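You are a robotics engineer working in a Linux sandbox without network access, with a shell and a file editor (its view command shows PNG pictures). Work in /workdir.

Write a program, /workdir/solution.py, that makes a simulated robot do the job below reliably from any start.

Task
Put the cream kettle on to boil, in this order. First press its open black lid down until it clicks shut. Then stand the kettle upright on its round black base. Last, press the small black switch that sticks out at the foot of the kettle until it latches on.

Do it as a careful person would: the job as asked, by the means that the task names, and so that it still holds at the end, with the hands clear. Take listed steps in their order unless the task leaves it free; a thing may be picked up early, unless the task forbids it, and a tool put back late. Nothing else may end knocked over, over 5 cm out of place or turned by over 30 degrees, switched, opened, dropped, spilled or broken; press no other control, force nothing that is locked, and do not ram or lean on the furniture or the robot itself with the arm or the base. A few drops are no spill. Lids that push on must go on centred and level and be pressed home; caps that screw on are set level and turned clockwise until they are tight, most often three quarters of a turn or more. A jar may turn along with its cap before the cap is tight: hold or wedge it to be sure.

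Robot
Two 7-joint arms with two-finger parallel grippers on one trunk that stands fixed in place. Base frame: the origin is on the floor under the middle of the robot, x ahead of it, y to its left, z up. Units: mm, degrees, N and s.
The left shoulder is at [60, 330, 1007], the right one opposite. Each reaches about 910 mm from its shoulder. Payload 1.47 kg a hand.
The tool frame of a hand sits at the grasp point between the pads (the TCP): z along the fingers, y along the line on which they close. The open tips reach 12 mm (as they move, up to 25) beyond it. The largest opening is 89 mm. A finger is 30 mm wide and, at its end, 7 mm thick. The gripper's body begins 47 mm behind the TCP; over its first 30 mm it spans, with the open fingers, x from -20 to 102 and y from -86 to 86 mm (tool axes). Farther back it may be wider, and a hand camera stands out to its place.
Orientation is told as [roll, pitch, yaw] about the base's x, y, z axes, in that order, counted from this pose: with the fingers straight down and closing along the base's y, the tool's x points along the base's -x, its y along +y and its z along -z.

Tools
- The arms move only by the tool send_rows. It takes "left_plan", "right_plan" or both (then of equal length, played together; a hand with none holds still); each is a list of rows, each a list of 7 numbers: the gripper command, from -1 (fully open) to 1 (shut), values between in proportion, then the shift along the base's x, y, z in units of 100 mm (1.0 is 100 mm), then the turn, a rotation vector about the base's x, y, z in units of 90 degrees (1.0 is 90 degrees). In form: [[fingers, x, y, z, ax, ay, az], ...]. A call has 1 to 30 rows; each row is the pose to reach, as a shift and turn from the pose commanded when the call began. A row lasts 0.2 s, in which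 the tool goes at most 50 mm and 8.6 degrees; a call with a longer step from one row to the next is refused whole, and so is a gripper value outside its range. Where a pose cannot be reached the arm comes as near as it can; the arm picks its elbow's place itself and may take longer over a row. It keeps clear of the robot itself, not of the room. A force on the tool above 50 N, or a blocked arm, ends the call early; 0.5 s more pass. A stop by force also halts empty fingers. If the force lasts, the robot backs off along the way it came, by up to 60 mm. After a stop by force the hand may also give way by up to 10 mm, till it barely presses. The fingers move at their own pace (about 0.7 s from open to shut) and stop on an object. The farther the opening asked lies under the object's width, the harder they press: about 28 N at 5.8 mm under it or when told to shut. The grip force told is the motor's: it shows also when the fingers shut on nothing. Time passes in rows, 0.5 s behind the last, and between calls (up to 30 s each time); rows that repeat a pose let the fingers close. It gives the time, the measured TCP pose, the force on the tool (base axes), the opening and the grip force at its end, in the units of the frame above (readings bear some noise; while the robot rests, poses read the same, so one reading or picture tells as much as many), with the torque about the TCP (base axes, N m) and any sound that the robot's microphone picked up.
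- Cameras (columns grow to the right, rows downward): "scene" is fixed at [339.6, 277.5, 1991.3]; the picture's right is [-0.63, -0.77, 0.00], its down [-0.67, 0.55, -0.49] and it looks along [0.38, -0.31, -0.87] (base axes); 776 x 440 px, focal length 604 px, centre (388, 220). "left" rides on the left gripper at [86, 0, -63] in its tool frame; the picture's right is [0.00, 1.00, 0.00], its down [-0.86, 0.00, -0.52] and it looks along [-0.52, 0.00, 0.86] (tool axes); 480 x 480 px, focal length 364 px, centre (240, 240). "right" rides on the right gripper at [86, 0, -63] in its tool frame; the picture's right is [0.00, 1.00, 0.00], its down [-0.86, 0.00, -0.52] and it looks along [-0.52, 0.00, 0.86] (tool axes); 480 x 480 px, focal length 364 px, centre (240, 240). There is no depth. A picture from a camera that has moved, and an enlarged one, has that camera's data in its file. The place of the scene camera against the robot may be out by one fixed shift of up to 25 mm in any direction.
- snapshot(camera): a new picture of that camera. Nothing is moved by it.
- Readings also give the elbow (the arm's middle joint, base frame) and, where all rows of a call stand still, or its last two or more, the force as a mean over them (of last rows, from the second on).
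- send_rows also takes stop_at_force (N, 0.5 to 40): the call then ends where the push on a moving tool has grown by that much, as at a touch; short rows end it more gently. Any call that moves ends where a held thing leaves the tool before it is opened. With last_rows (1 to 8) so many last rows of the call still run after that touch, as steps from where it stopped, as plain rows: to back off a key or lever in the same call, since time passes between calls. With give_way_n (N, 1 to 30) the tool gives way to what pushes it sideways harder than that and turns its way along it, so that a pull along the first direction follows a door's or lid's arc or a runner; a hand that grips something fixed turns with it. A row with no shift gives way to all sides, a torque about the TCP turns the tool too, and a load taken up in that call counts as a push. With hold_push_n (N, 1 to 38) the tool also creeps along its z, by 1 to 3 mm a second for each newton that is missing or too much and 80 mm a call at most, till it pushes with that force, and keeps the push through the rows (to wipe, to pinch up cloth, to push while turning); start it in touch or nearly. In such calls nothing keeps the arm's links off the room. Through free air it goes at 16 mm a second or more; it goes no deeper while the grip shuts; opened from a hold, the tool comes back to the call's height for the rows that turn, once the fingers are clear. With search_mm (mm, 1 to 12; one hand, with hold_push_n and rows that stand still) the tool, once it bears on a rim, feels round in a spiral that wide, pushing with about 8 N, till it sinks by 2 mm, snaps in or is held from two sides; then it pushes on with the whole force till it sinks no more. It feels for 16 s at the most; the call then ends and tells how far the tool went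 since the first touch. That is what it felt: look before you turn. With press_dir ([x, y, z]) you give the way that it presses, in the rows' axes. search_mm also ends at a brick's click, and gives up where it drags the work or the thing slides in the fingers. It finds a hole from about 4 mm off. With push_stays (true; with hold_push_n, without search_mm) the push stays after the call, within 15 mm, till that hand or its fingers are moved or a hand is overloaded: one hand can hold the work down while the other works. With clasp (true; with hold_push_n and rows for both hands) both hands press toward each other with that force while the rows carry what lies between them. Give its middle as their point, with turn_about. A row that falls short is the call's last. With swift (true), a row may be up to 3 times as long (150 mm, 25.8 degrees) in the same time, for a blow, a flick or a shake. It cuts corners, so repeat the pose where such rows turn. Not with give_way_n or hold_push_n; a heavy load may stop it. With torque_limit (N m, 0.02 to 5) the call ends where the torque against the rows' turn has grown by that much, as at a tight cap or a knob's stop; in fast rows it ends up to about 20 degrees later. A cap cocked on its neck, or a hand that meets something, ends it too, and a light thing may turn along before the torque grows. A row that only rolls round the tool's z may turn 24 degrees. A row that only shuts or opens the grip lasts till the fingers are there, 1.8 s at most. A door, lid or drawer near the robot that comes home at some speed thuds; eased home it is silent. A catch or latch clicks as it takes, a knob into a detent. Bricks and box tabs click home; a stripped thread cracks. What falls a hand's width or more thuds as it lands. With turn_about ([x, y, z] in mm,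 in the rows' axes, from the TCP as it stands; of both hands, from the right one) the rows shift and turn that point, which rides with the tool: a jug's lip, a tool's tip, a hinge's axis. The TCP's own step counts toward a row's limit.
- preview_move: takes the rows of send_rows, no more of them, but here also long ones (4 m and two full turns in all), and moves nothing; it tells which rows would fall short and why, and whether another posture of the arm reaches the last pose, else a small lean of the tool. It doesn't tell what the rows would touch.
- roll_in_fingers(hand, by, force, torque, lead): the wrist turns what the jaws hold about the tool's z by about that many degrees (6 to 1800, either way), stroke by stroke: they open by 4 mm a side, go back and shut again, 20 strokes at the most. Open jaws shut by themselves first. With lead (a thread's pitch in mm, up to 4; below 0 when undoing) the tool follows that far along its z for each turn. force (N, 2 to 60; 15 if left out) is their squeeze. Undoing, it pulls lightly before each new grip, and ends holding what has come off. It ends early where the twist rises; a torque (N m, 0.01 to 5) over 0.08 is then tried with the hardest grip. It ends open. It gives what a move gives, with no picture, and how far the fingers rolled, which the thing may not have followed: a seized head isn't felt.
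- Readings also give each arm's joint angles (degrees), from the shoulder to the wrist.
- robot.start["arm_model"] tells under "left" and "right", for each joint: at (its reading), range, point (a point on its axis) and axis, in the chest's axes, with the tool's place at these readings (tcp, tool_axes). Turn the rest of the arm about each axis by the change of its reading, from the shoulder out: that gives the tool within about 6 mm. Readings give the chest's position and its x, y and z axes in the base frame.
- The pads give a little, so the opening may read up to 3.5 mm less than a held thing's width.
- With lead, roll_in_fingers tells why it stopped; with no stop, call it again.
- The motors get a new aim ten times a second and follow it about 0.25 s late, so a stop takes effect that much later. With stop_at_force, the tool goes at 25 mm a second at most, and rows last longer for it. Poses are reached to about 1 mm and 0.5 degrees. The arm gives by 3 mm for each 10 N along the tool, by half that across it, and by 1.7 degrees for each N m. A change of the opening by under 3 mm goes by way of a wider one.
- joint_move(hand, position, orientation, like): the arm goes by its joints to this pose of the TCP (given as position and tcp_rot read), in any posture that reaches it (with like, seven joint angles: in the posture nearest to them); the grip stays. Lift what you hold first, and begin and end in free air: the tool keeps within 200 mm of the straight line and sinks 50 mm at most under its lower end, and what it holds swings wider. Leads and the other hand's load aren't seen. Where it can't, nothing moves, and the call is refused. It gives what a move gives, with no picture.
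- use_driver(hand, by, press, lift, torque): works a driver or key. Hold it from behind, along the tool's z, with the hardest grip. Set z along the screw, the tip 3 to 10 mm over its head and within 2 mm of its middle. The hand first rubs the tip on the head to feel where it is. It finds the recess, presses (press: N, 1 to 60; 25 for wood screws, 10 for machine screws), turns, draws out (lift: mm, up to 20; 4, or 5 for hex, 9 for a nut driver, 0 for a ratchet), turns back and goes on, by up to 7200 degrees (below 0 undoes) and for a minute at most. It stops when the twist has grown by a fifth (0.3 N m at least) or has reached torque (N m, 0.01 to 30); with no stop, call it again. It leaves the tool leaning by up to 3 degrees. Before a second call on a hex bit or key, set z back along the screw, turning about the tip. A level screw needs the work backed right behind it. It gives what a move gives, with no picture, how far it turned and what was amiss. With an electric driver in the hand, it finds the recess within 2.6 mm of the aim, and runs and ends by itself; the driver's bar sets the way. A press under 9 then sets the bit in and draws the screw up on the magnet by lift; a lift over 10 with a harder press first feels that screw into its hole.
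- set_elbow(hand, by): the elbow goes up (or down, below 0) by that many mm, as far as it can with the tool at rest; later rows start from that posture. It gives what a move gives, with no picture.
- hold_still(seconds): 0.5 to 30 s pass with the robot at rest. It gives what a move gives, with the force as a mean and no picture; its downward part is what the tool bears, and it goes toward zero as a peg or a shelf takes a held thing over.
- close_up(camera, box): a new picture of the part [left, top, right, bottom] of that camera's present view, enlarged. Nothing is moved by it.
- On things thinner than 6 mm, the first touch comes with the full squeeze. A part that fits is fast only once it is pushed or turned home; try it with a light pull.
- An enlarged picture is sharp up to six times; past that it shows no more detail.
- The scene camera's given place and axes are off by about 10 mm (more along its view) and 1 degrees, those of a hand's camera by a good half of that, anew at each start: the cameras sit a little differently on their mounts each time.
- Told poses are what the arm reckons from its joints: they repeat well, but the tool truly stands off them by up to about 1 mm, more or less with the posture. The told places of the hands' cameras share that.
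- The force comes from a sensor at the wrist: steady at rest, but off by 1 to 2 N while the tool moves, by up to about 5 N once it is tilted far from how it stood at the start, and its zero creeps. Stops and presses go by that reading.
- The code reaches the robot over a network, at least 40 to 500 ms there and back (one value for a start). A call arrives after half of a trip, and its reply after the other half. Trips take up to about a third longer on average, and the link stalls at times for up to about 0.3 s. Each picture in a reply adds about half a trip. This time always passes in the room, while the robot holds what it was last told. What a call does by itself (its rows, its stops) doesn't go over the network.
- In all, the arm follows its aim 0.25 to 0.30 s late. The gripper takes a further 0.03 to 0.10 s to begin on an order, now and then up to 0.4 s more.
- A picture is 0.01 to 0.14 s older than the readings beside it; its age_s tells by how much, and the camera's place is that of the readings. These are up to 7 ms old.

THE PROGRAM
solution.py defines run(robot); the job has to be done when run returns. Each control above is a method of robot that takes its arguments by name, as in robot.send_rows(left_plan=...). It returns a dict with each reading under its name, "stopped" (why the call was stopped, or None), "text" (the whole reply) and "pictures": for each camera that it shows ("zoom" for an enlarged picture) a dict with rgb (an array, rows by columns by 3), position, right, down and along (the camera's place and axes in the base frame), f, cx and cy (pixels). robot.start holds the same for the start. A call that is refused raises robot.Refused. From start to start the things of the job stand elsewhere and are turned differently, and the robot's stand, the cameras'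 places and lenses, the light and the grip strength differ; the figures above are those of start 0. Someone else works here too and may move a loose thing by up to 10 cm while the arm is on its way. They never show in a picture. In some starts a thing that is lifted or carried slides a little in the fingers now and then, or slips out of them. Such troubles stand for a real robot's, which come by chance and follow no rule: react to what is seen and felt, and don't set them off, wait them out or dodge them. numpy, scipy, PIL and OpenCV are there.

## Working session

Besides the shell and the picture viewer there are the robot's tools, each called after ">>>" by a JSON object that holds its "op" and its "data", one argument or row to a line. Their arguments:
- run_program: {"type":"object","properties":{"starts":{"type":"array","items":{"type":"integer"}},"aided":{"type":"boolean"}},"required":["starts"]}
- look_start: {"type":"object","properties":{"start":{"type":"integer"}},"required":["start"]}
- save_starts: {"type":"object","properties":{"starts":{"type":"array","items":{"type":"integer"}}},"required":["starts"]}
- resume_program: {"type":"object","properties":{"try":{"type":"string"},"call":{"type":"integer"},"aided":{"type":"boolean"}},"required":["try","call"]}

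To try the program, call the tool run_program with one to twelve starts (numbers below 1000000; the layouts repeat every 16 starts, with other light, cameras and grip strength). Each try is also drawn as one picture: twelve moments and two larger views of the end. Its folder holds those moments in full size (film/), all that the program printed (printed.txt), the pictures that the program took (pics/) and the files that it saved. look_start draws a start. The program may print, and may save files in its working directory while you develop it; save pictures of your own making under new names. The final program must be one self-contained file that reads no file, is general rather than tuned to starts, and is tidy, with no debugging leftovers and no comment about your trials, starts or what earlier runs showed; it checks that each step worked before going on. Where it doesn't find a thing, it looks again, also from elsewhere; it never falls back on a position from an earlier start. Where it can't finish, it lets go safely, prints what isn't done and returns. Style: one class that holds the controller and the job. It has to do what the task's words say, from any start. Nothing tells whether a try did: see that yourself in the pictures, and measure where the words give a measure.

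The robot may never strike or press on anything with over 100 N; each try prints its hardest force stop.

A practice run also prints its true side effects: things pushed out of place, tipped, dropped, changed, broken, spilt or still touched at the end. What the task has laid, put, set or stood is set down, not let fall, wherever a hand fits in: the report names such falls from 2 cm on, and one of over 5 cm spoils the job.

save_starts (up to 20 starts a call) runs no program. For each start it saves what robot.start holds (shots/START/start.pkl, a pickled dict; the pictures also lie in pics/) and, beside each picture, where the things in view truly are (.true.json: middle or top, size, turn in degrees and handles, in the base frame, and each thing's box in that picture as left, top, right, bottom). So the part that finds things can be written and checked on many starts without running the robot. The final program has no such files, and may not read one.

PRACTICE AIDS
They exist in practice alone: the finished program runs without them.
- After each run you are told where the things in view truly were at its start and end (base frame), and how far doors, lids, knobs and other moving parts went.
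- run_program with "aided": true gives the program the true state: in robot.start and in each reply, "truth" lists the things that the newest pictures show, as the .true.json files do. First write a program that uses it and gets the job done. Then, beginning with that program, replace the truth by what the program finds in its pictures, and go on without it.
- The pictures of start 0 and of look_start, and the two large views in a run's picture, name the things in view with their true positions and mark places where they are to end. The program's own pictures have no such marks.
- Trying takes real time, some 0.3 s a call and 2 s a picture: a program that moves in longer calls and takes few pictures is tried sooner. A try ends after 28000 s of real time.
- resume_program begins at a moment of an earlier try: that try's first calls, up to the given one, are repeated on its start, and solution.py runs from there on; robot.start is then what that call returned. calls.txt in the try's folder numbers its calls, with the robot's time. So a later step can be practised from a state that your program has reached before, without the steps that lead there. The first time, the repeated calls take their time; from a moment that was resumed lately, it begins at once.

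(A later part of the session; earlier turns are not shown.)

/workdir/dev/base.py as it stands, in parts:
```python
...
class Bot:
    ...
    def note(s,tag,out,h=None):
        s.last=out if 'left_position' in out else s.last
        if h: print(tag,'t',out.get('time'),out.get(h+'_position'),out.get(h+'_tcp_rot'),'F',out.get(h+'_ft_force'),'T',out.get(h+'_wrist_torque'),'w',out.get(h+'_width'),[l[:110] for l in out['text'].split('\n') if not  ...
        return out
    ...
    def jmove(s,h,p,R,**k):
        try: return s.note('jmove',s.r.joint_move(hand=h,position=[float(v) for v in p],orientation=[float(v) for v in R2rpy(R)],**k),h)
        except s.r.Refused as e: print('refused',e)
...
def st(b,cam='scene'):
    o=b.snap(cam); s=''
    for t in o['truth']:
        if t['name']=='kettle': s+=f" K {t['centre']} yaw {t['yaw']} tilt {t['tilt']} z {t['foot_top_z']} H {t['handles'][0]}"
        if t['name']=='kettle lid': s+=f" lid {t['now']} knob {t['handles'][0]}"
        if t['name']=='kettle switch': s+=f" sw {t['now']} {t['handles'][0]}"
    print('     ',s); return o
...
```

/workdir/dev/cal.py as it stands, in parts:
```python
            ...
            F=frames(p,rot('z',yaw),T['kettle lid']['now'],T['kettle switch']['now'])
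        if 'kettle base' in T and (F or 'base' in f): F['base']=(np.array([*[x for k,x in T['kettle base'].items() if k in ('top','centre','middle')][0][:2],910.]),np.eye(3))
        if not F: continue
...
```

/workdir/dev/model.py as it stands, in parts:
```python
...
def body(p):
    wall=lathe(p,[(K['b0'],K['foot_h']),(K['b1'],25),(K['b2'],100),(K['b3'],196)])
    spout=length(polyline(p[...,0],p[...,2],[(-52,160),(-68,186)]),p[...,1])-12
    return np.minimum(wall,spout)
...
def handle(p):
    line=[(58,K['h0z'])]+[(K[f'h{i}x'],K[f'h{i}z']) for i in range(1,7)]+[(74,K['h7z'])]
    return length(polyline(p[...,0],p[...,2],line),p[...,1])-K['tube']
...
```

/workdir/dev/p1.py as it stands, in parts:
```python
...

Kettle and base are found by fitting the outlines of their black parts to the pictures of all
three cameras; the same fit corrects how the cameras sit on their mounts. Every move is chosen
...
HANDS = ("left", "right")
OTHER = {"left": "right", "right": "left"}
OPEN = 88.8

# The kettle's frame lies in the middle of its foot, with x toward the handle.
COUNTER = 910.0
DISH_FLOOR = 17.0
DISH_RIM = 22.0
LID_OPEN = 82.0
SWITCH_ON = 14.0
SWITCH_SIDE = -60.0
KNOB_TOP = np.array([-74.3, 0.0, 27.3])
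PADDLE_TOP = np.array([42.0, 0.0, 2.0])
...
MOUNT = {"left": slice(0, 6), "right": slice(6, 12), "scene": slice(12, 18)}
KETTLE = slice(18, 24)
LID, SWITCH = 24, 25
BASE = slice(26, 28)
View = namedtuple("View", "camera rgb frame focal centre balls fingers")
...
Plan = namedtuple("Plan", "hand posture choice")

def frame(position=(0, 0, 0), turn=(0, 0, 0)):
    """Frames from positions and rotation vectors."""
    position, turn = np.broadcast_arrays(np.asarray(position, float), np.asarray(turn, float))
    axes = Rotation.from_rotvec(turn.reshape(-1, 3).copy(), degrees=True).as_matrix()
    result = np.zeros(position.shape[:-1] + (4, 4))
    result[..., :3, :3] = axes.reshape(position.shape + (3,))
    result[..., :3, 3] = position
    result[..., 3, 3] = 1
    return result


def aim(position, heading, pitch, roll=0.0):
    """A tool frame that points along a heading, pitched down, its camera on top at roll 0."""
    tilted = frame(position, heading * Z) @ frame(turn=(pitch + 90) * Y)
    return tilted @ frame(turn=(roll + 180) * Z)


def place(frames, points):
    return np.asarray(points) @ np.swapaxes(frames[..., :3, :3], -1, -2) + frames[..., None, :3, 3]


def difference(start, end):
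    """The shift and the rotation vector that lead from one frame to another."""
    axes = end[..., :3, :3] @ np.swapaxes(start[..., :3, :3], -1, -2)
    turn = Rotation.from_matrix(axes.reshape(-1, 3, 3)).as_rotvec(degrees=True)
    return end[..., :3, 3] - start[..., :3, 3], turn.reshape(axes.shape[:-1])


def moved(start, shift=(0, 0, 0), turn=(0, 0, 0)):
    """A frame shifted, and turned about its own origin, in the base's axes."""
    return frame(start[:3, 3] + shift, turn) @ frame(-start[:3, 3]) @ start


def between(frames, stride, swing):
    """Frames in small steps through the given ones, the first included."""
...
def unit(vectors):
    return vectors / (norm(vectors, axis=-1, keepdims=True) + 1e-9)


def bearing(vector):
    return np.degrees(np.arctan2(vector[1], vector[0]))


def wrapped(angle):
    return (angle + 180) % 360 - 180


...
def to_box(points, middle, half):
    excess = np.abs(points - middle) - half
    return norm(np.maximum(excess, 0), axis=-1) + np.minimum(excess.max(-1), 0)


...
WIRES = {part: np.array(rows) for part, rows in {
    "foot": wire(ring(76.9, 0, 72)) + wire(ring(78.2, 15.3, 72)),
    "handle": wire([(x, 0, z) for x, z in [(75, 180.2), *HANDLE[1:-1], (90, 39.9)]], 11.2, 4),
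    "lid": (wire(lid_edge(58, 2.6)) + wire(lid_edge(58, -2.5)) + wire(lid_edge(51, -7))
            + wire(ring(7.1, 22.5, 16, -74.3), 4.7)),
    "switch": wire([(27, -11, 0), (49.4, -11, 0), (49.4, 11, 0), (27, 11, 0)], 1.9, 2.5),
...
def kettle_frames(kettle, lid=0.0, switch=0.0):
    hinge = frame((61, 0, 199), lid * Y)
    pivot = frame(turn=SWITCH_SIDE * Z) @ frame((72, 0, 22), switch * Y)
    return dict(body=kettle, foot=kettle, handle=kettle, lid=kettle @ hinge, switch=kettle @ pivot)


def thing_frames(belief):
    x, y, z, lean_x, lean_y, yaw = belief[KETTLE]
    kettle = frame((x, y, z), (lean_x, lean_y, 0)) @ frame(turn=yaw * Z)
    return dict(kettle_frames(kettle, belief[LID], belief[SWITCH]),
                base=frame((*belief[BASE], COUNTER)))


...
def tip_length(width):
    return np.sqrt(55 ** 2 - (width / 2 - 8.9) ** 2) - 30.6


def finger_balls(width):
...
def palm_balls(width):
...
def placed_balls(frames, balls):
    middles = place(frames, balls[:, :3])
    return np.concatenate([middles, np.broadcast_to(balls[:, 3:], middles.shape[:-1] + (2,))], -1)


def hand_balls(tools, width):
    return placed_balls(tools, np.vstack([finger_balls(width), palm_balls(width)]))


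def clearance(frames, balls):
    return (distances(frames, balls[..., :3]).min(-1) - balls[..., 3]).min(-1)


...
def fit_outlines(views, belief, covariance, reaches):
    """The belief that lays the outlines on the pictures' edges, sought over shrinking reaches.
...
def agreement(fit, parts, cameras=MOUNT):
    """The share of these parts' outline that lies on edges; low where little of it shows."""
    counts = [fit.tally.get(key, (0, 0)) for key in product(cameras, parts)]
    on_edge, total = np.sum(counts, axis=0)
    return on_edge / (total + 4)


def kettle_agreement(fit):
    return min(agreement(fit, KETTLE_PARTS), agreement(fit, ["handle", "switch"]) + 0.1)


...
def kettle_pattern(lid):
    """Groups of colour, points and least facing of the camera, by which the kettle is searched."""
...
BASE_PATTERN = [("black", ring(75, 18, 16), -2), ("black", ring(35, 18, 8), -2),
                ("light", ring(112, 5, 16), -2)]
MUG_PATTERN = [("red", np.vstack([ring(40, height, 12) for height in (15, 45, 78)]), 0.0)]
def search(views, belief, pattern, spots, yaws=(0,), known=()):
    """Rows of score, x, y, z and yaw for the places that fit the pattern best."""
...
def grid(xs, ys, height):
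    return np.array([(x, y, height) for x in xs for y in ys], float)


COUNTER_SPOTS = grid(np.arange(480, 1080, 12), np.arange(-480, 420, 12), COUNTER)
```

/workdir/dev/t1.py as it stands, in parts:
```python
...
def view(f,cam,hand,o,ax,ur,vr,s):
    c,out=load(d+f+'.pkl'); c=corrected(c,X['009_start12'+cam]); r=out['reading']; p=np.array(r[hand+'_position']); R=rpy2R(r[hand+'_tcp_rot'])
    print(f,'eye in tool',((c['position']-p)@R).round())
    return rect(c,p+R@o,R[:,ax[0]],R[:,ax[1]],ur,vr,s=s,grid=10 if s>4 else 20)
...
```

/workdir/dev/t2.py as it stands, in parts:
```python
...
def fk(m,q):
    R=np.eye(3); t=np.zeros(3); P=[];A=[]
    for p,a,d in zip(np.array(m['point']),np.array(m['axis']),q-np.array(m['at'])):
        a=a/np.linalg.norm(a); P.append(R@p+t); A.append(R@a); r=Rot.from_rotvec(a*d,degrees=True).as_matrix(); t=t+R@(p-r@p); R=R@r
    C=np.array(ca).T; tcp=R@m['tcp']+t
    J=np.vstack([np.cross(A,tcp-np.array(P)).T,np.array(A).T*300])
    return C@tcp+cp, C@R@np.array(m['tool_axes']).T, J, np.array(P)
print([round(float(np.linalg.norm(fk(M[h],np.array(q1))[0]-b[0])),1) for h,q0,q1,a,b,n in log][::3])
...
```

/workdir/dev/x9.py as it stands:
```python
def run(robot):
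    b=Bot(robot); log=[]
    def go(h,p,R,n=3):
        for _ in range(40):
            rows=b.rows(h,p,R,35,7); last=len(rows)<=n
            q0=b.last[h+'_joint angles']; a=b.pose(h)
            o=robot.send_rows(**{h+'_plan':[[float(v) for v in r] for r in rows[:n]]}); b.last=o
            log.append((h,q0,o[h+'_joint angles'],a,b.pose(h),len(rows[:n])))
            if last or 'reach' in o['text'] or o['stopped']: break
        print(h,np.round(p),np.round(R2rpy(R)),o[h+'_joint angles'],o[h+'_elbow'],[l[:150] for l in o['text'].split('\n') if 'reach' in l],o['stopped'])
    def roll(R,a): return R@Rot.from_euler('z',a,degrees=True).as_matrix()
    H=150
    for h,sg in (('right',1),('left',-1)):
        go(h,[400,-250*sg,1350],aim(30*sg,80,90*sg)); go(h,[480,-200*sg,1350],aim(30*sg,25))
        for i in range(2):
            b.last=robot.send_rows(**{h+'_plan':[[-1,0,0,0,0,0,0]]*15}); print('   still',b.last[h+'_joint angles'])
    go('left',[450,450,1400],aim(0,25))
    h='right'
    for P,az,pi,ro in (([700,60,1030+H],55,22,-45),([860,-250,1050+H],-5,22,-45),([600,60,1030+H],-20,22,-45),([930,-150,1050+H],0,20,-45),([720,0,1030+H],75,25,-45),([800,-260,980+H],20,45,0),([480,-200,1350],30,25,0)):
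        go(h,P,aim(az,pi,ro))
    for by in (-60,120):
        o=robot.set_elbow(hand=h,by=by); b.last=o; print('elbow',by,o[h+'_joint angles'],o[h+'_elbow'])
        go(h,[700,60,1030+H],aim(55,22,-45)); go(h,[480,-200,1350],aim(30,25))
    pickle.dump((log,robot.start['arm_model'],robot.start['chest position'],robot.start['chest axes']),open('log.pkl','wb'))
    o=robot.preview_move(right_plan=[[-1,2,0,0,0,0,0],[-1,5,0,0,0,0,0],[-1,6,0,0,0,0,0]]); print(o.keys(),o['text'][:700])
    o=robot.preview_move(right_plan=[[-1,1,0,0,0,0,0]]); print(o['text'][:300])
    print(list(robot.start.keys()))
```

```bash
cd /workdir/dev; cat > p2.py <<'E'

# The grip: the fingers straddle the handle's bar slantwise, one inside the loop and one outside
# and lower, so that the kettle's weight wedges the bar between them instead of turning it.
SLANT = 42.0
ENTRY_WIDTH = 80.0
LOOSE_WIDTH = 68.0
HOLD_WIDTH = 55.0
GRIP_RISE = 14.0
CARRY_HEIGHT = 38.0
LEAST_LOAD = 7.0
KETTLE_BALLS = np.array([(0, 0, 20, 82, 0), (0, 0, 95, 80, 0), (0, 0, 170, 80, 0),
                         (112, 0, 60, 28, 0), (112, 0, 115, 28, 0), (105, 0, 170, 30, 0),
                         (55, -95, 22, 22, 0)])

FULL_STRETCH = 641.0
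HOME = np.array([0.0, -10, 0, 100, 0, 60, 0])
LOOKOUTS = [{"left": ((430, 330, 1420), (760, 80, 950)),
             "right": ((430, -260, 1420), (800, -80, 930))},
            {"left": ((520, 380, 1480), (700, 200, 950)),
             "right": ((560, -300, 1450), (900, -220, 920))},
            {"left": ((560, 200, 1450), (900, -60, 950)),
             "right": ((420, -180, 1480), (680, 60, 950))}]


def straddle(skew, pitch):
    """The tool, in the kettle's frame, with its open fingers round the handle's bar."""
    return aim((124.3, 0, 117 - 0.35 * pitch), 180 + skew, pitch, SLANT) @ frame(12 * Z)


def backed(tool, distance):
    return tool @ frame(-distance * Z)


def upright(position, yaw):
    return frame(position, np.multiply.outer(yaw, Z))


def looking(eye, target):
    """The tool frame that puts the hand's camera at the eye, facing the target."""
    way = np.subtract(target, eye)
    pitch = np.degrees(np.arctan2(-way[2], norm(way[:2]))) - 31
    return aim(eye, bearing(way), pitch) @ frame((-86, 0, 63))


def touching(tool, lid):
    """The shut hand, brought along the lid's normal from this frame until it meets the lid."""
    tool = moved(tool, 70 * lid[:3, 2])
    for _ in range(8):
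        gap = clearance({"lid": lid}, placed_balls(tool, finger_balls(0)))
        tool = moved(tool, -gap * lid[:3, 2])
    return tool


def on_fingertip(tool):
    """The frame that puts the lower edge of the shut fingertips where this frame's origin is."""
    return tool @ frame((14, 0, 1 - tip_length(0)))


class KettleJob:
    """The controller and the job. A step that does not go as planned raises RuntimeError."""

    def __init__(self, robot):
        self.robot = robot
        self.readings = dict(robot.start)
        self.width = {hand: min(self.readings[hand + "_width"], OPEN) for hand in HANDS}
        self.arms = {hand: self.arm_model(hand) for hand in HANDS}
        self.random = np.random.default_rng(0)
        self.clicked = False

        self.belief = np.zeros(28)
        self.belief[LID] = LID_OPEN
        hand_error, scene_error = [5] * 3 + [0.6] * 3, [18] * 3 + [1] * 3
        self.covariance = np.diag(np.square(2 * hand_error + scene_error + [10] * 10))
        self.cameras = list(HANDS)
        self.found = False
        self.mug = None

        self.grip = None
        self.empty_force = 0.0
        self.way_out = None
        self.lid_pressed = False

    # The job.

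    def run(self):
        for _ in range(16):
            try:
                if not self.found:
                    self.survey()
                step = self.next_step()
                if step is None:
                    print("Done: the lid is shut, the kettle is on its base and switched on.")
                    return
                step()
            except (RuntimeError, self.robot.Refused) as trouble:
                print("Setback:", trouble)
                self.recover()
        print("Not done:", ", ".join(self.open_points()) or "the last check")

    def open_points(self):
        if not self.found:
            return ["finding the kettle and its base"]
        states = [("shutting the lid", self.lid_shut()), ("standing the kettle on its base",
                  self.seated()), ("switching it on", self.switched_on())]
        return [name for name, done in states if not done]

    def next_step(self):
        if not self.lid_shut():
            return self.shut_lid
        if not self.seated():
            return self.bring_to_base
        return None if self.switched_on() else self.switch_on

    def lid_shut(self):
        return self.lid_pressed and self.belief[LID] < 4

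    def seated(self):
        _, _, z, *lean, _ = self.belief[KETTLE]
        return self.off_base() < 6 and abs(z - COUNTER - DISH_FLOOR) < 3 and norm(lean) < 1.6

    def switched_on(self):
        return self.belief[SWITCH] > 0.65 * SWITCH_ON

    def recover(self):
        """Set down what is held, take the hand out, and look again."""
        try:
            if self.grip is not None:
                self.put_down()
            self.withdraw()
            if self.found:
                self.look()
        except (RuntimeError, self.robot.Refused) as trouble:
            print("Setback while recovering:", trouble)

    def shut_lid(self):
        plan = self.choose("the lid", 0, sorted(self.lid_options(), key=lambda o: o[0]))
        self.get_ready(plan, 0, lambda: self.lid_path(*plan.choice))
        hand, path = plan.hand, self.lid_path(*plan.choice)
        self.way_out, self.clicked = (hand, 90 * Z, 0), False
        if self.follow(hand, path[:-1], stop_at_force=10):
            raise RuntimeError("the hand met something on its way over the lid")
        pressed = self.follow(hand, path[-1:], stride=4, stop_at_force=9)
        self.withdraw()
        self.belief[LID] = 0
        self.look()
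        self.lid_pressed = self.clicked or pressed
        if not self.lid_shut():
            raise RuntimeError("the lid is not shut")

    def lid_options(self):
        kettle, yaw = self.kettle(), self.belief[KETTLE][5]
        for hand, offset, pitch in product(HANDS, (0, -20, 20, -40, 40), (30, 42, 55)):
            heading = bearing(kettle[:3, 3] - self.shoulder(hand)) + offset
            path = self.lid_path(heading, pitch)
            angles = [angle for angle in range(0, 90, 9) if angle < self.belief[LID] + 5]
            palm = placed_balls(path[1:-1], palm_balls(0))
            gap = min(clearance(kettle_frames(kettle, angle), palm[:2]).min() for angle in angles)
            gap = min(gap, clearance(kettle_frames(kettle), palm).min())
            if gap > 7:
                cost = (30 * np.cos(np.radians(heading - yaw)) + 0.3 * abs(offset) - min(gap, 25)
                        + 0.5 * max(self.stretch(hand, path).max() - 570, 0))
                yield cost, hand, path, (heading, pitch)

    def lid_path(self, heading, pitch):
        """Shut fingers follow the lid down behind its knob, and then press on the knob."""
        angles = [a for a in (82, 73, 62, 48, 32, 16) if a < self.belief[LID] + 6] or [16]
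        lids = [kettle_frames(self.kettle(), angle)["lid"] for angle in angles]
        arc = [touching(backed(aim(place(lid, [KNOB_TOP])[0], heading, pitch), 18), lid)
               for lid in lids]
        start = moved(arc[0], 18 * lids[0][:3, 2])
        knob = place(kettle_frames(self.kettle())["lid"], [KNOB_TOP])[0]
        press = on_fingertip(aim(knob, heading, pitch))
        return np.array([moved(start, 75 * Z), start, *arc,
                         moved(press, 12 * Z), moved(press, -9 * Z)])

    def bring_to_base(self):
        try:
            plan = self.choose("the handle", ENTRY_WIDTH, self.carry_options())
        except RuntimeError:
            self.shove()
            return
        grasp, heading = plan.choice
        self.pick_up(plan, grasp)
        self.carry(heading)
        self.put_down()
        self.withdraw()
        self.look()
        if not self.seated():
            raise RuntimeError("the kettle does not sit in its base")

    def carry_options(self):
        """Grips for the right hand, with headings at the base that leave the switch in reach."""
        kettle, base = self.kettle(), self.base()
        line = bearing(base - self.shoulder("right"))
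        options = []
        for skew, pitch, offset in product((-82, -75, -68, -61), (17, 23, 29), range(-42, 15, 7)):
            grasp, heading = straddle(skew, pitch), line + offset
            goal = upright(base + DISH_FLOOR * Z, heading - 180 - skew)
            way = between([moved(kettle, CARRY_HEIGHT * Z), moved(goal, 25 * Z)], 50, 12)
            path = np.array([backed(kettle @ grasp, 110), kettle @ grasp, *(way @ grasp),
                             goal @ grasp, backed(goal @ grasp, 90)])
            stretch = self.stretch("right", path)
            if stretch.max() < FULL_STRETCH and self.kettle_gap(way, with_base=False) > 10:
                cost = (abs(skew + 77) + abs(pitch - 20) + 0.4 * abs(offset + 14)
                        + max(stretch[:2].max() - 610, 0) + max(stretch[2:].max() - 610, 0))
                options.append((cost, "right", path, (grasp, heading)))
        return sorted(options, key=lambda option: option[0])[:24]

    def pick_up(self, plan, grasp):
        hand = plan.hand
        self.get_ready(plan, OPEN, lambda: [backed(self.kettle() @ grasp, 110)])
        self.way_out = (hand, 0, 70)
        self.creep(hand, [backed(self.kettle() @ grasp, 55)])
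        self.confirm()
        self.set_width(hand, ENTRY_WIDTH)
        self.creep(hand, [backed(self.kettle() @ grasp, 50), self.kettle() @ grasp])
        self.confirm(5)
        self.follow(hand, [self.kettle() @ grasp])
        self.empty_force = self.readings[hand + "_ft_force"][2]
        self.set_width(hand, LOOSE_WIDTH)
        self.follow(hand, [moved(self.tool(hand), GRIP_RISE * Z)], stride=5)
        self.grip = inv(self.tool(hand)) @ self.kettle()
        self.set_width(hand, HOLD_WIDTH)
        rise = COUNTER + CARRY_HEIGHT - self.belief[KETTLE][2] + 5
        self.follow(hand, [moved(self.tool(hand), rise * Z)], stride=4)
        self.grip = inv(moved(self.tool(hand), 5 * Z)) @ moved(self.kettle(), rise * Z)
        self.check_load()

    def carry(self, heading):
        """Take the kettle low over the counter until it hangs just over the middle of the dish."""
        for _ in range(10):
            position, yaw = self.belief[KETTLE][:3], self.belief[KETTLE][5]
            turn = wrapped(heading - bearing(self.tool("right")[:3, 2]))
            way, distance = self.base()[:2] - position[:2], self.off_base()
            height = position[2] - COUNTER
            if distance < 2 and height < DISH_RIM + 11 and norm(self.belief[KETTLE][3:5]) < 1.5:
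                return
            share = min(1 - 200 / distance, 300 / distance) if distance > 270 else 1
            goal = COUNTER + (DISH_RIM + 6 if distance < 8 else CARRY_HEIGHT)
            start = upright((*position[:2], max(goal, min(position[2], goal + 10))), yaw)
            end = upright((*(position[:2] + share * way), goal), yaw + share * turn)
            if self.kettle_gap(between([start, end], 30, 10), with_base=False) < 0:
                raise RuntimeError("the mug is in the kettle's way")
            if distance > 8:
                self.glide(start)
            self.glide(end)
            self.check_load()
        if self.off_base() > 4:
            raise RuntimeError("the kettle does not stay over its base")

    def glide(self, kettle):
        """Move the held kettle to this frame, starting and stopping gently."""
        start = self.tool("right") @ self.grip
        shift, turn = difference(start, kettle)
        count = int(np.clip(max(norm(shift) / 11, norm(turn) / 2.2), 3, 30))
        share = (1 - np.cos(np.linspace(0, np.pi, count + 1)[1:, None])) / 2
        if self.send("right", moved(start, share * shift, share * turn) @ inv(self.grip)):
            raise RuntimeError("the carry was stopped")

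    def load(self):
        return self.empty_force - self.readings["right_ft_force"][2]

    def check_load(self):
        if self.load() < LEAST_LOAD:
            raise RuntimeError("the hand does not bear the kettle")
        self.look()
        if norm(self.belief[KETTLE][3:5]) > 14:
            raise RuntimeError("the kettle hangs askew")

    def put_down(self):
        """Lower the kettle until it stands, and loosen the fingers round its handle."""
        for _ in range(3):
            if self.load() > 4:
                self.follow("right", [moved(self.tool("right"), -45 * Z)], stride=2.5,
                            stop_at_force=max(self.load() - 4, 3))
        self.belief[KETTLE] = self.as_numbers(self.tool("right") @ self.grip)
        self.grip = None
        self.set_width("right", LOOSE_WIDTH)
        try:
            self.look()
            bar = place(self.kettle(), [(124.3, 0, 110)])[0]
            shift = bar - backed(self.tool("right"), 12)[:3, 3]
            shift -= (shift @ self.tool("right")[:3, 2]) * self.tool("right")[:3, 2]
            if norm(shift) < 45:
                self.follow("right", [moved(self.tool("right"), shift)], stride=5, stop_at_force=5)
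        finally:
            self.set_width("right", ENTRY_WIDTH)
            self.way_out = ("right", 0, 90)

    def shove(self):
        """Slide or turn the kettle on the counter so that its handle comes within reach."""
        plan = self.choose("the kettle's side", 0, sorted(self.shove_options(), key=lambda o: o[0]))
        self.get_ready(plan, 0, lambda: self.shove_path(*plan.choice))
        hand, path = plan.hand, self.shove_path(*plan.choice)
        self.way_out = (hand, 0, 90)
        self.creep(hand, path[:2])
        self.confirm()
        path = self.shove_path(*plan.choice)
        stopped = self.follow(hand, path[1:-2], stride=8, swing=3, stop_at_force=16)
        self.follow(hand, [self.tool(hand) @ frame(16 * X)], stride=8)
        self.belief[KETTLE] = self.as_numbers(self.tool(hand) @ frame(-16 * X) @ inv(plan.choice[0]))
        self.withdraw()
        self.look()
        if stopped:
            raise RuntimeError("the kettle does not slide")

    def shove_options(self):
        """Pushes with the flank of the shut fingers, on the handle's bar or on the body."""
        kettle, yaw = self.kettle(), self.belief[KETTLE][5]
        pushes = []
        for side, offset, pitch in product((-1, 1), (0, -20, 20), (25, 40)):
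            tool = aim((124.3, 0, 110), 180 + offset, pitch, -90 * side) @ frame(26.4 * X)
            pushes += [(tool, frame(turn=side * angle * Z)) for angle in (25, 40, 55, 70)]
        for side, way in product((-1, 1), range(-210, 0, 15)):
            tool = aim((0, 0, 80), way - yaw + 90 * side, 25, -90 * side) @ frame(88 * X)
            pushes += [(tool, frame(-length * tool[:3, 0])) for length in (60, 110, 160)]
        for tool, motion in pushes:
            end = kettle @ motion
            gain = self.awkwardness(kettle) - self.awkwardness(end)
            on_counter = end[0, 3] > min(kettle[0, 3] - 5, 635) and end[1, 3] < kettle[1, 3] + 20
            if gain < 8 or not on_counter:
                continue
            path = self.shove_path(tool, motion)
            entry = hand_balls(between(path[:2], 15, 10), 0)
            if (clearance(kettle_frames(kettle), entry).min() > 9
                    and self.kettle_gap(between([kettle, end], 30, 10))[...] > 10):
                for hand in HANDS:
                    stretch = self.stretch(hand, path).max()
                    cost = 0.15 * norm(path[2, :3, 3] - path[-3, :3, 3]) + max(stretch - 600, 0)
                    yield cost - gain, hand, path, (tool, motion)

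    def shove_path(self, tool, motion):
        pushed = self.kettle() @ between([np.eye(4), motion], 40, 10) @ tool
        before, after = pushed[0] @ frame(16 * X), pushed[-1] @ frame(16 * X)
        return np.array([backed(before, 90), before, *pushed, after, backed(after, 90)])

    def awkwardness(self, kettle):
        """How badly a kettle in this frame stands for the right hand's grip."""
        tool = kettle @ straddle(-77, 20)
        sideways = wrapped(bearing(tool[:3, 2]) - bearing(tool[:3, 3] - self.shoulder("right")))
        stretch = self.stretch("right", np.array([tool, backed(tool, 110)])).max()
        return max(stretch - 570, 0) + 1.5 * max(abs(sideways) - 20, 0)

    def switch_on(self):
        plan = self.choose("the switch", 0, sorted(self.switch_options(), key=lambda o: o[0]))
        self.get_ready(plan, 0, lambda: self.switch_path(*plan.choice))
        hand, path = plan.hand, self.switch_path(*plan.choice)
        self.way_out = (hand, 25 * Z, 110)
        self.creep(hand, path[:2])
        self.confirm()
        self.clicked = False
        self.follow(hand, self.switch_path(*plan.choice)[1:], stride=2.5, stop_at_force=12)
        self.follow(hand, [moved(self.tool(hand), 25 * Z)], stride=10)
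        self.withdraw()
        self.look()
        if not self.switched_on():
            raise RuntimeError("the switch has not latched")

    def switch_options(self):
        inward = self.belief[KETTLE][5] + SWITCH_SIDE + 180
        for hand, offset, pitch in product(HANDS, range(-75, 76, 15), (30, 42, 55)):
            path = self.switch_path(inward + offset, pitch)
            others = kettle_frames(self.kettle())
            del others["switch"]
            gap = clearance(others, hand_balls(between(path, 15, 10), 0)).min()
            if gap > 7:
                stretch = self.stretch(hand, path).max()
                cost = 0.5 * abs(offset) + abs(pitch - 42) + max(stretch - 590, 0) - min(gap, 20)
                yield cost, hand, path, (inward + offset, pitch)

    def switch_path(self, heading, pitch):
        paddle = place(kettle_frames(self.kettle())["switch"], [PADDLE_TOP])[0]
        touch = on_fingertip(aim(paddle, heading, pitch))
        above = moved(touch, 18 * Z)
        return np.array([backed(above, 80), above, moved(touch, -17 * Z)])

    def get_ready(self, plan, width, path):
        """Post the other hand as a lookout, go to the path's start and check nothing has moved."""
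        self.watch(OTHER[plan.hand], plan)
        self.set_width(plan.hand, width)
        self.travel(plan.hand, plan.posture[0], path()[0])
        self.confirm()

    def confirm(self, tolerance=12):
        marks = [(0, 0, 100), (124, 0, 100)]
        before = place(self.kettle(), marks)
        self.look()
        if norm(place(self.kettle(), marks) - before, axis=1).max() > tolerance:
            raise RuntimeError("the kettle is no longer where it was")

    def withdraw(self):
        if self.way_out:
            (hand, shift, back), self.way_out = self.way_out, None
            self.follow(hand, [moved(backed(self.tool(hand), back), shift)], stride=12)

    # Seeing.

    def kettle(self):
        return thing_frames(self.belief)["body"]

    def base(self):
        return np.array([*self.belief[BASE], COUNTER])

    def off_base(self):
        return norm(self.belief[KETTLE][:2] - self.belief[BASE])

    @staticmethod
    def as_numbers(kettle):
        axis = kettle[:3, 2]
        lean = unit(np.cross(Z, axis)) * np.degrees(np.arccos(min(axis[2], 1)))
        return [*kettle[:3, 3], *lean[:2], bearing((frame(turn=-lean) @ kettle)[:3, 0])]

    def view(self, camera):
        picture = self.robot.snapshot(camera=camera)["pictures"][camera]
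        at = np.eye(4)
        at[:3] = np.column_stack([picture[key] for key in ("right", "down", "along", "position")])
        wide_open = camera in HANDS and self.readings[camera + "_width"] > OPEN - 0.7
        return View(camera, picture["rgb"], at, picture["f"], (picture["cx"], picture["cy"]),
                    np.vstack([self.robot_balls(hand) for hand in HANDS]),
                    {"fingers": self.tool(camera)} if wide_open else {})

    def survey(self):
        """Find kettle, base and mug from high above the counter, from other places if need be."""
        for lookout in LOOKOUTS:
            for hand, (eye, target) in lookout.items():
                goal = looking(eye, target)
                posture = self.postures(hand, [goal], OPEN)
                if posture is not None:
                    self.set_width(hand, OPEN)
                    self.travel(hand, posture[0], goal)
            views = [self.view(camera) for camera in self.cameras]
            fit = self.find_base(views, self.find_kettle(views, self.belief).belief)
            if kettle_agreement(fit) > 0.55 and agreement(fit, ["base"]) > 0.5:
                self.belief, self.covariance, self.found = fit.belief, fit.covariance, True
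                if "scene" not in self.cameras:
                    self.add_scene_camera(views)
                self.find_mug(views)
                return
        raise RuntimeError("the kettle or its base is not to be seen")

    def add_scene_camera(self, views):
        scene, offsets = self.view("scene"), np.arange(-72, 73, 6)
        kettle, yaw = self.belief[KETTLE][:3], self.belief[KETTLE][5]
        fits = []
        for _, *spot, _ in search([scene], self.belief, kettle_pattern(self.belief[LID]),
                                  kettle + grid(offsets, offsets, 0), [yaw])[:2]:
            belief = self.belief.copy()
            belief[MOUNT["scene"]][:3] = (kettle - spot) @ scene.frame[:3, :3]
            fits.append(self.refine([*views, scene], belief, (25, 14, 7, 3)))
        fit = max(fits, key=lambda each: agreement(each, WIRES, ["scene"]))
        if agreement(fit, WIRES, ["scene"]) > 0.6:
            self.belief, self.covariance = fit.belief, fit.covariance
            self.cameras.append("scene")
            views.append(scene)

    def look(self):
        """Update the belief from new pictures, searching for whatever is not where it was."""
        views = [self.view(camera) for camera in self.cameras]
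        belief = self.belief.copy()
        if self.grip is not None:
            belief[KETTLE] = self.as_numbers(self.tool("right") @ self.grip)
        fit = self.refine(views, belief, (16, 7, 3))
        if kettle_agreement(fit) < 0.7:
            fit = max(fit, self.refine(views, belief, (35, 20, 12, 6, 3)), key=kettle_agreement)
        if kettle_agreement(fit) < 0.6:
            fit = max(fit, self.find_kettle(views, belief), key=kettle_agreement)
        base_in_sight = sum(n for (_, part), (_, n) in fit.tally.items() if part == "base") > 40
        if base_in_sight and agreement(fit, ["base"]) < 0.45:
            fit = max(fit, self.find_base(views, fit.belief), key=lambda f: agreement(f, ["base"]))
        if kettle_agreement(fit) < 0.5 or (base_in_sight and agreement(fit, ["base"]) < 0.35):
            self.found = False
            raise RuntimeError("the kettle or its base is lost from sight")
        self.belief, self.covariance = fit.belief, fit.covariance
        if self.grip is not None:
            self.grip = inv(self.tool("right")) @ self.kettle()
        self.find_mug(views)

    def refine(self, views, belief, reaches):
        """Fit the outlines, trusting the past for the cameras but hardly for the kettle."""
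        belief, covariance = belief.copy(), self.covariance.copy()
        spread = [15, 15, 10, 5, 5, 12, 3, 7]
        if self.grip is None and norm(belief[KETTLE][:2] - belief[BASE]) > 200:
            belief[KETTLE][2:5], spread[2:5] = (COUNTER, 0, 0), (0.4, 0.1, 0.1)
        belief[LID], belief[SWITCH] = LID_OPEN * (belief[LID] > 40), SWITCH_ON / 2
        if self.off_base() > 200:
            belief[SWITCH] = 0
        loose = slice(KETTLE.start, BASE.start)
        covariance[loose] = covariance[:, loose] = 0
        drift = 3 * ([0.3] * 3 + [0.04] * 3) + spread + [3 if self.found else 15] * 2
        return fit_outlines(views, belief, covariance + np.diag(np.square(drift)), reaches)

    def find_kettle(self, views, belief):
        guesses = [(*row, lid) for lid in (0, LID_OPEN) for row in
                   search(views, belief, kettle_pattern(lid), COUNTER_SPOTS, range(-180, 180, 12))]
        fits = []
        for _, x, y, z, yaw, lid in sorted(guesses, reverse=True)[:5]:
            guess = belief.copy()
            raised = self.grip is not None or norm((x, y) - belief[BASE]) < 150
            guess[KETTLE], guess[LID] = (x, y, z + DISH_RIM * raised, 0, 0, yaw), lid
            fits.append(self.refine(views, guess, (25, 14, 7, 3)))
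            if kettle_agreement(fits[-1]) > 0.75:
                break
        return max(fits, key=kettle_agreement)

    def find_base(self, views, belief):
        kettle = placed_balls(thing_frames(belief)["body"], KETTLE_BALLS)
        guesses = search(views, belief, BASE_PATTERN, COUNTER_SPOTS, known=[kettle])[:3, 1:3]
        fits = []
        for spot in [*guesses, belief[KETTLE][:2]]:
            guess = belief.copy()
            guess[BASE] = spot
            fits.append(self.refine(views, guess, (20, 10, 5, 3)))
            if agreement(fits[-1], ["base"]) > 0.7:
                break
        return max(fits, key=lambda fit: agreement(fit, ["base"]))

    def find_mug(self, views):
        kettle = placed_balls(self.kettle(), KETTLE_BALLS)
        score, *spot, _ = search(views, self.belief, MUG_PATTERN, COUNTER_SPOTS, known=[kettle])[0]
        if score > 0.3:
            self.mug = frame(spot)

    def watch(self, hand, plan):
        """Put the idle hand where it sees the planned work from above, clear of the other arm."""
        working = self.arm_balls(plan.hand, plan.posture[::3], OPEN).reshape(-1, 5)
        working = np.vstack([working, self.robot_balls(plan.hand)])
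        target = self.kettle()[:3, 3] + 110 * Z
        post = (430, 1.7 * self.shoulder(hand)[1], 0)
        for distance, offset, rise in product((520, 600, 700), (0, -20, 20), (45, 55)):
            way = aim(target, bearing(target - post) + offset, rise)
            goal = looking(backed(way, distance)[:3, 3], target)
            posture = self.postures(hand, [goal], OPEN)
            if posture is None:
                continue
            balls = self.arm_balls(hand, posture[0], OPEN)
            if goal[2, 3] > COUNTER + 340 and self.ball_gap(balls, working) > 50:
                if norm(goal[:3, 3] - self.tool(hand)[:3, 3]) > 40:
                    self.travel(hand, posture[0], goal)
                self.set_width(hand, OPEN)
                return
        raise RuntimeError("there is no room for the idle hand")

    # The arms' model and planning.

    def arm_model(self, hand):
        model = self.readings["arm_model"][hand]
        chest, tool = np.eye(4), np.eye(4)
        chest[:3] = np.column_stack([*self.readings["chest axes"], self.readings["chest position"]])
        tool[:3] = np.column_stack([*model["tool_axes"], model["tcp"]])
        points, axes = place(chest, model["point"]), unit(np.array(model["axis"]) @ chest[:3, :3].T)
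        twists = np.zeros((7, 4, 4))
        twists[:, :3, :3] = np.cross(np.eye(3), axes[:, None])
        twists[:, :3, 3] = np.cross(points, axes)
        low, high = np.transpose(model["range"]) + [[4], [-4]]
        low[3], low[5], high[5] = 25, -70, 135
        return dict(at=np.array(model["at"]), points=points, axes=axes, twists=twists,
                    tool=chest @ tool, low=low, high=high)

    def shoulder(self, hand):
        return self.arms[hand]["points"][1]

    def chain(self, hand, joints):
        """The joints' points and axes, and the tool's frame, at these joint angles."""
        arm = self.arms[hand]
        angles = np.radians(joints - arm["at"])[..., None, None]
        twists = arm["twists"]
        turns = np.eye(4) + np.sin(angles) * twists + (1 - np.cos(angles)) * (twists @ twists)
        at, points, axes = np.eye(4), [], []
        for joint in range(7):
            at = at @ turns[..., joint, :, :]
            points.append(at[..., :3, :3] @ arm["points"][joint] + at[..., :3, 3])
            axes.append(at[..., :3, :3] @ arm["axes"][joint])
        return np.stack(points, -2), np.stack(axes, -2), at @ arm["tool"]

    def solve(self, hand, joints, goal, rounds):
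        """Joint angles that reach the goal by the least motion, and by how much they miss it."""
        arm = self.arms[hand]
        for _ in range(rounds):
            points, axes, tool = self.chain(hand, joints)
            shift, turn = difference(tool, goal)
            miss = np.concatenate([shift, 300 * np.radians(turn)], -1)
            slopes = np.concatenate([np.cross(axes, tool[..., None, :3, 3] - points), 300 * axes], -1)
            square = np.swapaxes(slopes, -1, -2) @ slopes + 30 * np.eye(6)
            step = np.degrees(slopes @ np.linalg.solve(square, miss[..., None]))[..., 0]
            step /= np.maximum(np.abs(step).max(-1, keepdims=True) / 20, 1)
            joints = np.clip(joints + step, arm["low"], arm["high"])
        return joints, norm(miss, axis=-1)

    def stretch(self, hand, tools):
        """The least distance from shoulder to wrist with which the tool can be in these frames."""
        way = tools[..., :3, 3] - 247 * tools[..., :3, 2] - self.shoulder(hand)
        along = (way * tools[..., :3, 2]).sum(-1)
        return np.hypot(along, np.sqrt((way ** 2).sum(-1) - along ** 2) - 76)

    def link_balls(self, hand, joints):
        points, axes, _ = self.chain(hand, joints)
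        shoulder, elbow, wrist = points[..., 1, :], points[..., 3, :], points[..., 5, :]
        balls = [(shoulder + share * (elbow - shoulder), 62) for share in (0, 0.35, 0.7, 1)]
        balls += [(wrist - back * axes[..., 4, :], radius)
                  for back, radius in ((60, 52), (110, 52), (170, 47), (230, 47), (290, 50))]
        balls += [(wrist + side * axes[..., 5, :], 47) for side in (-28, 28)]
        return np.stack([np.insert(middle, (3, 3), (radius, 0), -1) for middle, radius in balls], -2)

    def arm_balls(self, hand, joints, width):
        hand_part = hand_balls(self.chain(hand, joints)[2], width)
        return np.concatenate([self.link_balls(hand, joints), hand_part], -2)

    def robot_balls(self, hand):
        width = np.clip(self.readings[hand + "_width"], 0, OPEN)
        return np.vstack([self.link_balls(hand, self.joints(hand)),
                          hand_balls(self.tool(hand), width)])

    @staticmethod
    def ball_gap(these, those):
        these, those = these[these[:, 3] > 8], those[those[:, 3] > 8]
        apart = norm(these[:, None, :3] - those[:, :3], axis=-1)
        return (apart - these[:, None, 3] - those[:, 3]).min()

    def room_gap(self, balls, with_kettle):
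        """How far these balls keep from the counter and from what is known to stand on it."""
        counter = to_box(balls[..., :3], (1400, 0, 0), (1000, 2000, COUNTER)) - balls[..., 3]
        frames = thing_frames(self.belief) if self.found else {}
        frames = {part: at for part, at in frames.items() if with_kettle or part == "base"}
        if self.mug is not None:
            frames["mug"] = self.mug
        return np.minimum(counter.min(-1), clearance(frames, balls) if frames else np.inf)

    def kettle_gap(self, kettles, with_base=True):
        frames = {"base": frame(self.base())} if with_base else {}
        if self.mug is not None:
            frames["mug"] = self.mug
        return clearance(frames, placed_balls(kettles, KETTLE_BALLS)).min() if frames else np.inf

    def postures(self, hand, path, width):
        """The best joint angles, step by step, with which the arm can follow the path, or None."""
        steps, arm = between(path, 45, 12), self.arms[hand]
        if (self.stretch(hand, steps).max() > FULL_STRETCH
                or self.room_gap(hand_balls(steps, width), False).min() < 8):
            return None
        toward = bearing(steps[0, :3, 3] - self.shoulder(hand))
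        seeds = self.random.uniform((toward - 70, -20, -70, 50, -130, 0, -130),
                                    (toward + 70, 80, 70, 140, 130, 80, 130), (48, 7))
        joints, miss = self.solve(hand, np.vstack([self.joints(hand), seeds]), steps[0], 35)
        track = [joints]
        for step in steps[1:]:
            joints, each = self.solve(hand, joints, step, 5)
            track.append(joints)
            miss = np.maximum(miss, each)
        track = np.array(track)[:, miss < 2]
        if not track.size:
            return None
        links = self.link_balls(hand, track)
        gap = np.minimum(self.room_gap(links, False).min(0), self.room_gap(links[0], True))
        spare = np.minimum(track - arm["low"], arm["high"] - track).min((0, 2))
        jerk = np.abs(np.diff(track, axis=0, prepend=track[:1])).max((0, 2))
        cost = (3 * np.maximum(60 - gap, 0) + 6 * np.maximum(25 - spare, 0) + 2 * jerk
                + 0.3 * norm(track[0] - self.joints(hand), axis=1)
                + 0.3 * norm(track - HOME, axis=2).mean(0))
        cost[(gap < 10) | (spare < 2) | (jerk > 40)] = np.inf
        return track[:, cost.argmin()] if np.isfinite(cost.min()) else None

    def choose(self, what, width, options):
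        for _, hand, path, choice in options:
            posture = self.postures(hand, path, width)
            if posture is not None:
                return Plan(hand, posture, choice)
        raise RuntimeError(f"no hand can get at {what}")

    # Moving.

    def call(self, control, **arguments):
        reply = getattr(self.robot, control)(**arguments)
        self.readings.update(reply)
        self.clicked |= any("heard" in line and "click" in line for line in reply["text"].split("\n"))
        return reply

    def joints(self, hand):
        return np.array(self.readings[hand + "_joint angles"], float)

    def tool(self, hand):
        turn = Rotation.from_euler("xyz", self.readings[hand + "_tcp_rot"], degrees=True)
        at = frame(self.readings[hand + "_position"], turn.as_rotvec(degrees=True))
        return at @ frame(turn=180 * Y)

    def send(self, hand, tools, **guard):
        """One row for each frame; tells whether the call was stopped."""
        shift, turn = difference(self.tool(hand), np.asarray(tools))
        fingers = np.full(len(tools), 1 - 2 * self.width[hand] / OPEN)
        rows = np.column_stack([fingers, shift / 100, turn / 90]).tolist()
        reply = self.call("send_rows", **{hand + "_plan": rows}, **guard)
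        if "out of reach" in reply["text"] and norm(self.tool(hand)[:3, 3] - tools[-1][:3, 3]) > 3:
            raise RuntimeError(f"the {hand} hand fell short")
        return bool(reply["stopped"])

    def follow(self, hand, tools, stride=20, swing=6, **guard):
        """Go through the frames along straight lines; tells whether the hand was stopped."""
        steps = between([self.tool(hand), *tools], stride, swing)[1:]
        return any(self.send(hand, steps[i:i + 30], **guard) for i in range(0, len(steps), 30))

    def creep(self, hand, tools):
        if self.follow(hand, tools, stride=5, stop_at_force=4):
            raise RuntimeError(f"the {hand} hand touched something on its way in")

    def set_width(self, hand, width):
        if abs(width - self.width[hand]) > 1:
            self.width[hand] = width
            self.send(hand, [self.tool(hand)] * 3)

    def travel(self, hand, posture, goal):
        """Go through free air by the joints, over raised postures where the direct way is not clear."""
        now, other = self.joints(hand), self.robot_balls(OTHER[hand])
        up, down = (self.solve(hand, joints, moved(self.chain(hand, joints)[2], (-60, 0, 190)), 15)[0]
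                    for joints in (now, posture))
        for vias in ([], [down], [up], [up, down], [up, HOME, down]):
            route = [now, *vias, posture]
            legs = [np.linspace(a, b, int(np.abs(b - a).max() / 40) + 2)[1:]
                    for a, b in zip(route, route[1:])]
            stops = np.vstack([now, *legs])
            swept = self.arm_balls(hand, np.linspace(stops[:-1], stops[1:], 9, axis=1).reshape(-1, 7),
                                   self.width[hand])
            gaps = np.minimum(self.room_gap(swept, True), [self.ball_gap(b, other) for b in swept])
            low = not self.found and (swept[:, 11:, 2] - swept[:, 11:, 3]).min() < min(
                COUNTER + 320, (swept[0, 11:, 2] - swept[0, 11:, 3]).min() - 5)
            if gaps.min() > min(35, gaps[0] - 3, gaps[-1] - 3) and not low:
                break
        else:
            raise RuntimeError(f"the {hand} arm has no clear way")
        for joints, tool in zip(stops[1:], [*self.chain(hand, stops[1:-1])[2], goal]):
            angles = Rotation.from_matrix((tool @ frame(turn=180 * Y))[:3, :3]).as_euler("xyz", degrees=True)
            try:
                stopped = self.call("joint_move", hand=hand, position=tool[:3, 3].tolist(),
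                                    orientation=angles.tolist(), like=joints.tolist())["stopped"]
            except self.robot.Refused:
                stopped = self.follow(hand, [tool], stride=35)
            if stopped:
                raise RuntimeError(f"the {hand} arm was stopped on its way")


def run(robot):
    KettleJob(robot).run()
E
cat p1.py p2.py > sol.py
cat > off.py <<'E'
"""offline: plan on the true places of the 16 layouts"""
import sys,time,pickle,json,glob
from sol import *
class Fake:
    Refused=KeyError
def job(n):
    f=Fake(); f.start=pickle.load(open(f'../shots/{n}/start.pkl','rb')); j=KettleJob(f)
    T={}
    for p in glob.glob(f'../shots/{n}/pics/*.true.json'):
        for t in json.load(open(p))['things']: T[t['name']]=t
    k=T['kettle']; a=np.radians(k['yaw']); b=T['kettle base']; b=b.get('top') or b['centre']
    j.belief[KETTLE]=[k['centre'][0]-31.5*np.cos(a),k['centre'][1]-31.5*np.sin(a),910,0,0,k['yaw']]; j.belief[BASE]=b[:2]; j.found=True
    if 'mug' in T: j.mug=frame((*T['mug']['centre'][:2],910))
    return j
if __name__=='__main__':
  for n in map(int,sys.argv[1:]):
    j=job(n); t=time.time(); s=f"{n} {j.belief[KETTLE][[0,1,5]].round()} mug {j.mug is not None}"
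    p=j.choose('lid',0,sorted(j.lid_options(),key=lambda o:o[0])); s+=f" lid {p.hand} {np.round(p.choice)}"; j.belief[LID]=0
    for i in range(4):
        try: p=j.choose('h',80,j.carry_options()); break
        except RuntimeError:
            q=j.choose('s',0,sorted(j.shove_options(),key=lambda o:o[0])); j.belief[KETTLE]=j.as_numbers(j.kettle()@q.choice[1]); s+=f" | shove {q.hand} {j.belief[KETTLE][[0,1,5]].round()}"
    g,h=p.choice; skew=wrapped(bearing(g[:3,2])-180); st=j.stretch('right',j.chain('right',p.posture)[2])
    s+=f" | skew {skew:.0f} pitch {-np.degrees(np.arcsin(g[2,2])):.0f} head {h:.0f} str {st[:4].max():.0f} {st[-6:].max():.0f} q {p.posture[0].round()} {p.posture[-3].round()} gap {j.room_gap(j.link_balls('right',p.posture),False).min():.0f}"
    j.belief[KETTLE]=[*j.belief[BASE],927,0,0,h-180-skew]
    p=j.choose('sw',0,sorted(j.switch_options(),key=lambda o:o[0])); s+=f" sw {np.round(p.choice)} {time.time()-t:.0f}s"
    print(' '.join(s.replace('.',' ').split()),flush=True)
E
python off.py $(seq 0 15)
```

```text
Traceback (most recent call last):
  File "/workdir/dev/off.py", line 18, in <module>
    p=j.choose('lid',0,sorted(j.lid_options(),key=lambda o:o[0])); s+=f" lid {p.hand} {np.round(p.choice)}"; j.belief[LID]=0
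  File "/workdir/dev/sol.py", line 1106, in choose
    raise RuntimeError(f"no hand can get at {what}")
RuntimeError: no hand can get at lid
```

```bash
cd /workdir/dev; wc -l p1.py p2.py; cat > t4.py <<'E'
from off import *
np.set_printoptions(suppress=True,precision=1,linewidth=200)
j=job(0)
print(j.chain('right',j.joints('right'))[2]); print(j.tool('right'))
o=sorted(j.lid_options(),key=lambda o:o[0]); print(len(o))
p=j.lid_path(-15,30); print(p[:,:3,3]); print(j.stretch('left',p))
print(clearance(kettle_frames(j.kettle()),placed_balls(p,palm_balls(0))))
E
python t4.py
```

```text
  439 p1.py
  740 p2.py
 1179 total
[[  -1.     0.     0.   304.5]
 [   0.     1.     0.   -99.7]
 [  -0.     0.    -1.  1296.7]
 [   0.     0.     0.     1. ]]
[[  -1.     0.     0.   304.5]
 [   0.     1.    -0.   -99.6]
 [  -0.     0.    -1.  1296.5]
 [   0.     0.     0.     1. ]]
12
[[ 758.7   71.8 1276.3]
 [ 758.7   71.8 1201.3]
 [ 748.2   86.2 1198.8]
 [ 738.3   99.9 1203. ]
 [ 727.8  114.3 1205.4]
 [ 714.4  132.7 1202.9]
 [ 700.8  151.5 1194.2]
 [ 689.3  167.3 1180.2]
 [ 683.5  178.5 1171.8]
 [ 683.5  178.5 1150.8]]
[592.4 554.5 540.  529.6 517.9 500.7 480.3 460.2 448.7 438.7]
[151.1  83.5  75.4  76.7  78.4  71.1  62.   51.9  49.4  33. ]
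```

```bash
cd /workdir/dev; cat >> t4.py <<'E'
hand,path=o[0][1],o[0][2]; steps=between(path,45,12); print(hand,o[0][3],j.room_gap(hand_balls(steps,0),False))
toward=bearing(steps[0,:3,3]-j.shoulder(hand))
seeds=j.random.uniform((toward-70,-20,-70,50,-130,0,-130),(toward+70,80,70,140,130,80,130),(8,7))
q,m=j.solve(hand,seeds,steps[0],35); print(q,m); print(j.link_balls(hand,q[0]))
E
python t4.py | tail -24
```

```text
 [ 683.5  178.5 1171.8]
 [ 683.5  178.5 1150.8]]
[592.4 554.5 540.  529.6 517.9 500.7 480.3 460.2 448.7 438.7]
[151.1  83.5  75.4  76.7  78.4  71.1  62.   51.9  49.4  33. ]
right (np.float64(57.53260842962199), 30) [339.8 302.3 264.8 262.3 265.2 266.9 265.7 258.5 245.1 237.5 216.5]
[[  32.2   53.5  -55.5   25.    87.7   68.9  -44.4]
 [  38.9   48.9  -58.1   45.   -90.3  -68.4 -171. ]
 [  40.2   48.4  -61.2   45.    91.3   69.2  -50.5]
 [   7.5   50.2   -3.8   58.7   69.8   88.8  171. ]
 [  11.8   52.4   49.6   25.   -13.7   56.3  -29.4]
 [  22.1   59.5   42.1   25.   -10.8   64.6  -31.5]
 [  24.3   47.5   -6.5   25.1   41.5   58.9  -40.9]
 [  25.6   66.9   -3.6   25.  -163.5  -70.  -171. ]] [ 33.9 372.6 235.8 679.8  63.1  18.3  99.5 410.4]
[[  59.9 -329.9 1007.    62.     0. ]
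 [ 143.  -295.5 1059.6   62.     0. ]
 [ 226.1 -261.2 1112.2   62.     0. ]
 [ 297.3 -231.7 1157.3   62.     0. ]
 [ 529.4 -133.5 1306.6   52.     0. ]
 [ 483.3 -141.9 1289.3   52.     0. ]
 [ 427.9 -152.1 1268.5   47.     0. ]
 [ 372.6 -162.2 1247.7   47.     0. ]
 [ 317.2 -172.3 1226.9   50.     0. ]
 [ 595.  -142.4 1309.5   47.     0. ]
 [ 574.6 -104.3 1345.2   47.     0. ]]
```

```bash
cd /workdir/dev; cat > t4.py <<'E'
from off import *
np.set_printoptions(suppress=True,precision=1,linewidth=200)
j=job(0)
o=sorted(j.lid_options(),key=lambda o:o[0])
for c,h,p,ch in o: print(round(c),h,np.round(ch),j.stretch(h,p).max().round())
p=j.lid_path(-15,30);palm=placed_balls(p[1:-1],palm_balls(0))
print([clearance(kettle_frames(j.kettle(),a),palm[:2]) for a in range(0,90,9)])
E
python t4.py
```

```text
19 right [58. 30.] 661.0
37 right [78. 30.] 710.0
40 right [58. 42.] 704.0
48 right [38. 42.] 684.0
56 right [78. 42.] 747.0
66 right [58. 55.] 757.0
74 right [38. 55.] 741.0
77 right [78. 55.] 790.0
89 left [26. 55.] 732.0
89 left [-34.  55.] 700.0
94 right [18. 55.] 744.0
103 left [-54.  55.] 721.0
[array([83.5, 75.4]), array([72.4, 64.2]), array([61.3, 52.8]), array([49.9, 41.1]), array([38.2, 30.5]), array([27.5, 22.8]), array([19.9, 13. ]), array([10.5,  4. ]), array([1.4, 0.4]), array([-0.4, -5.1])]
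```

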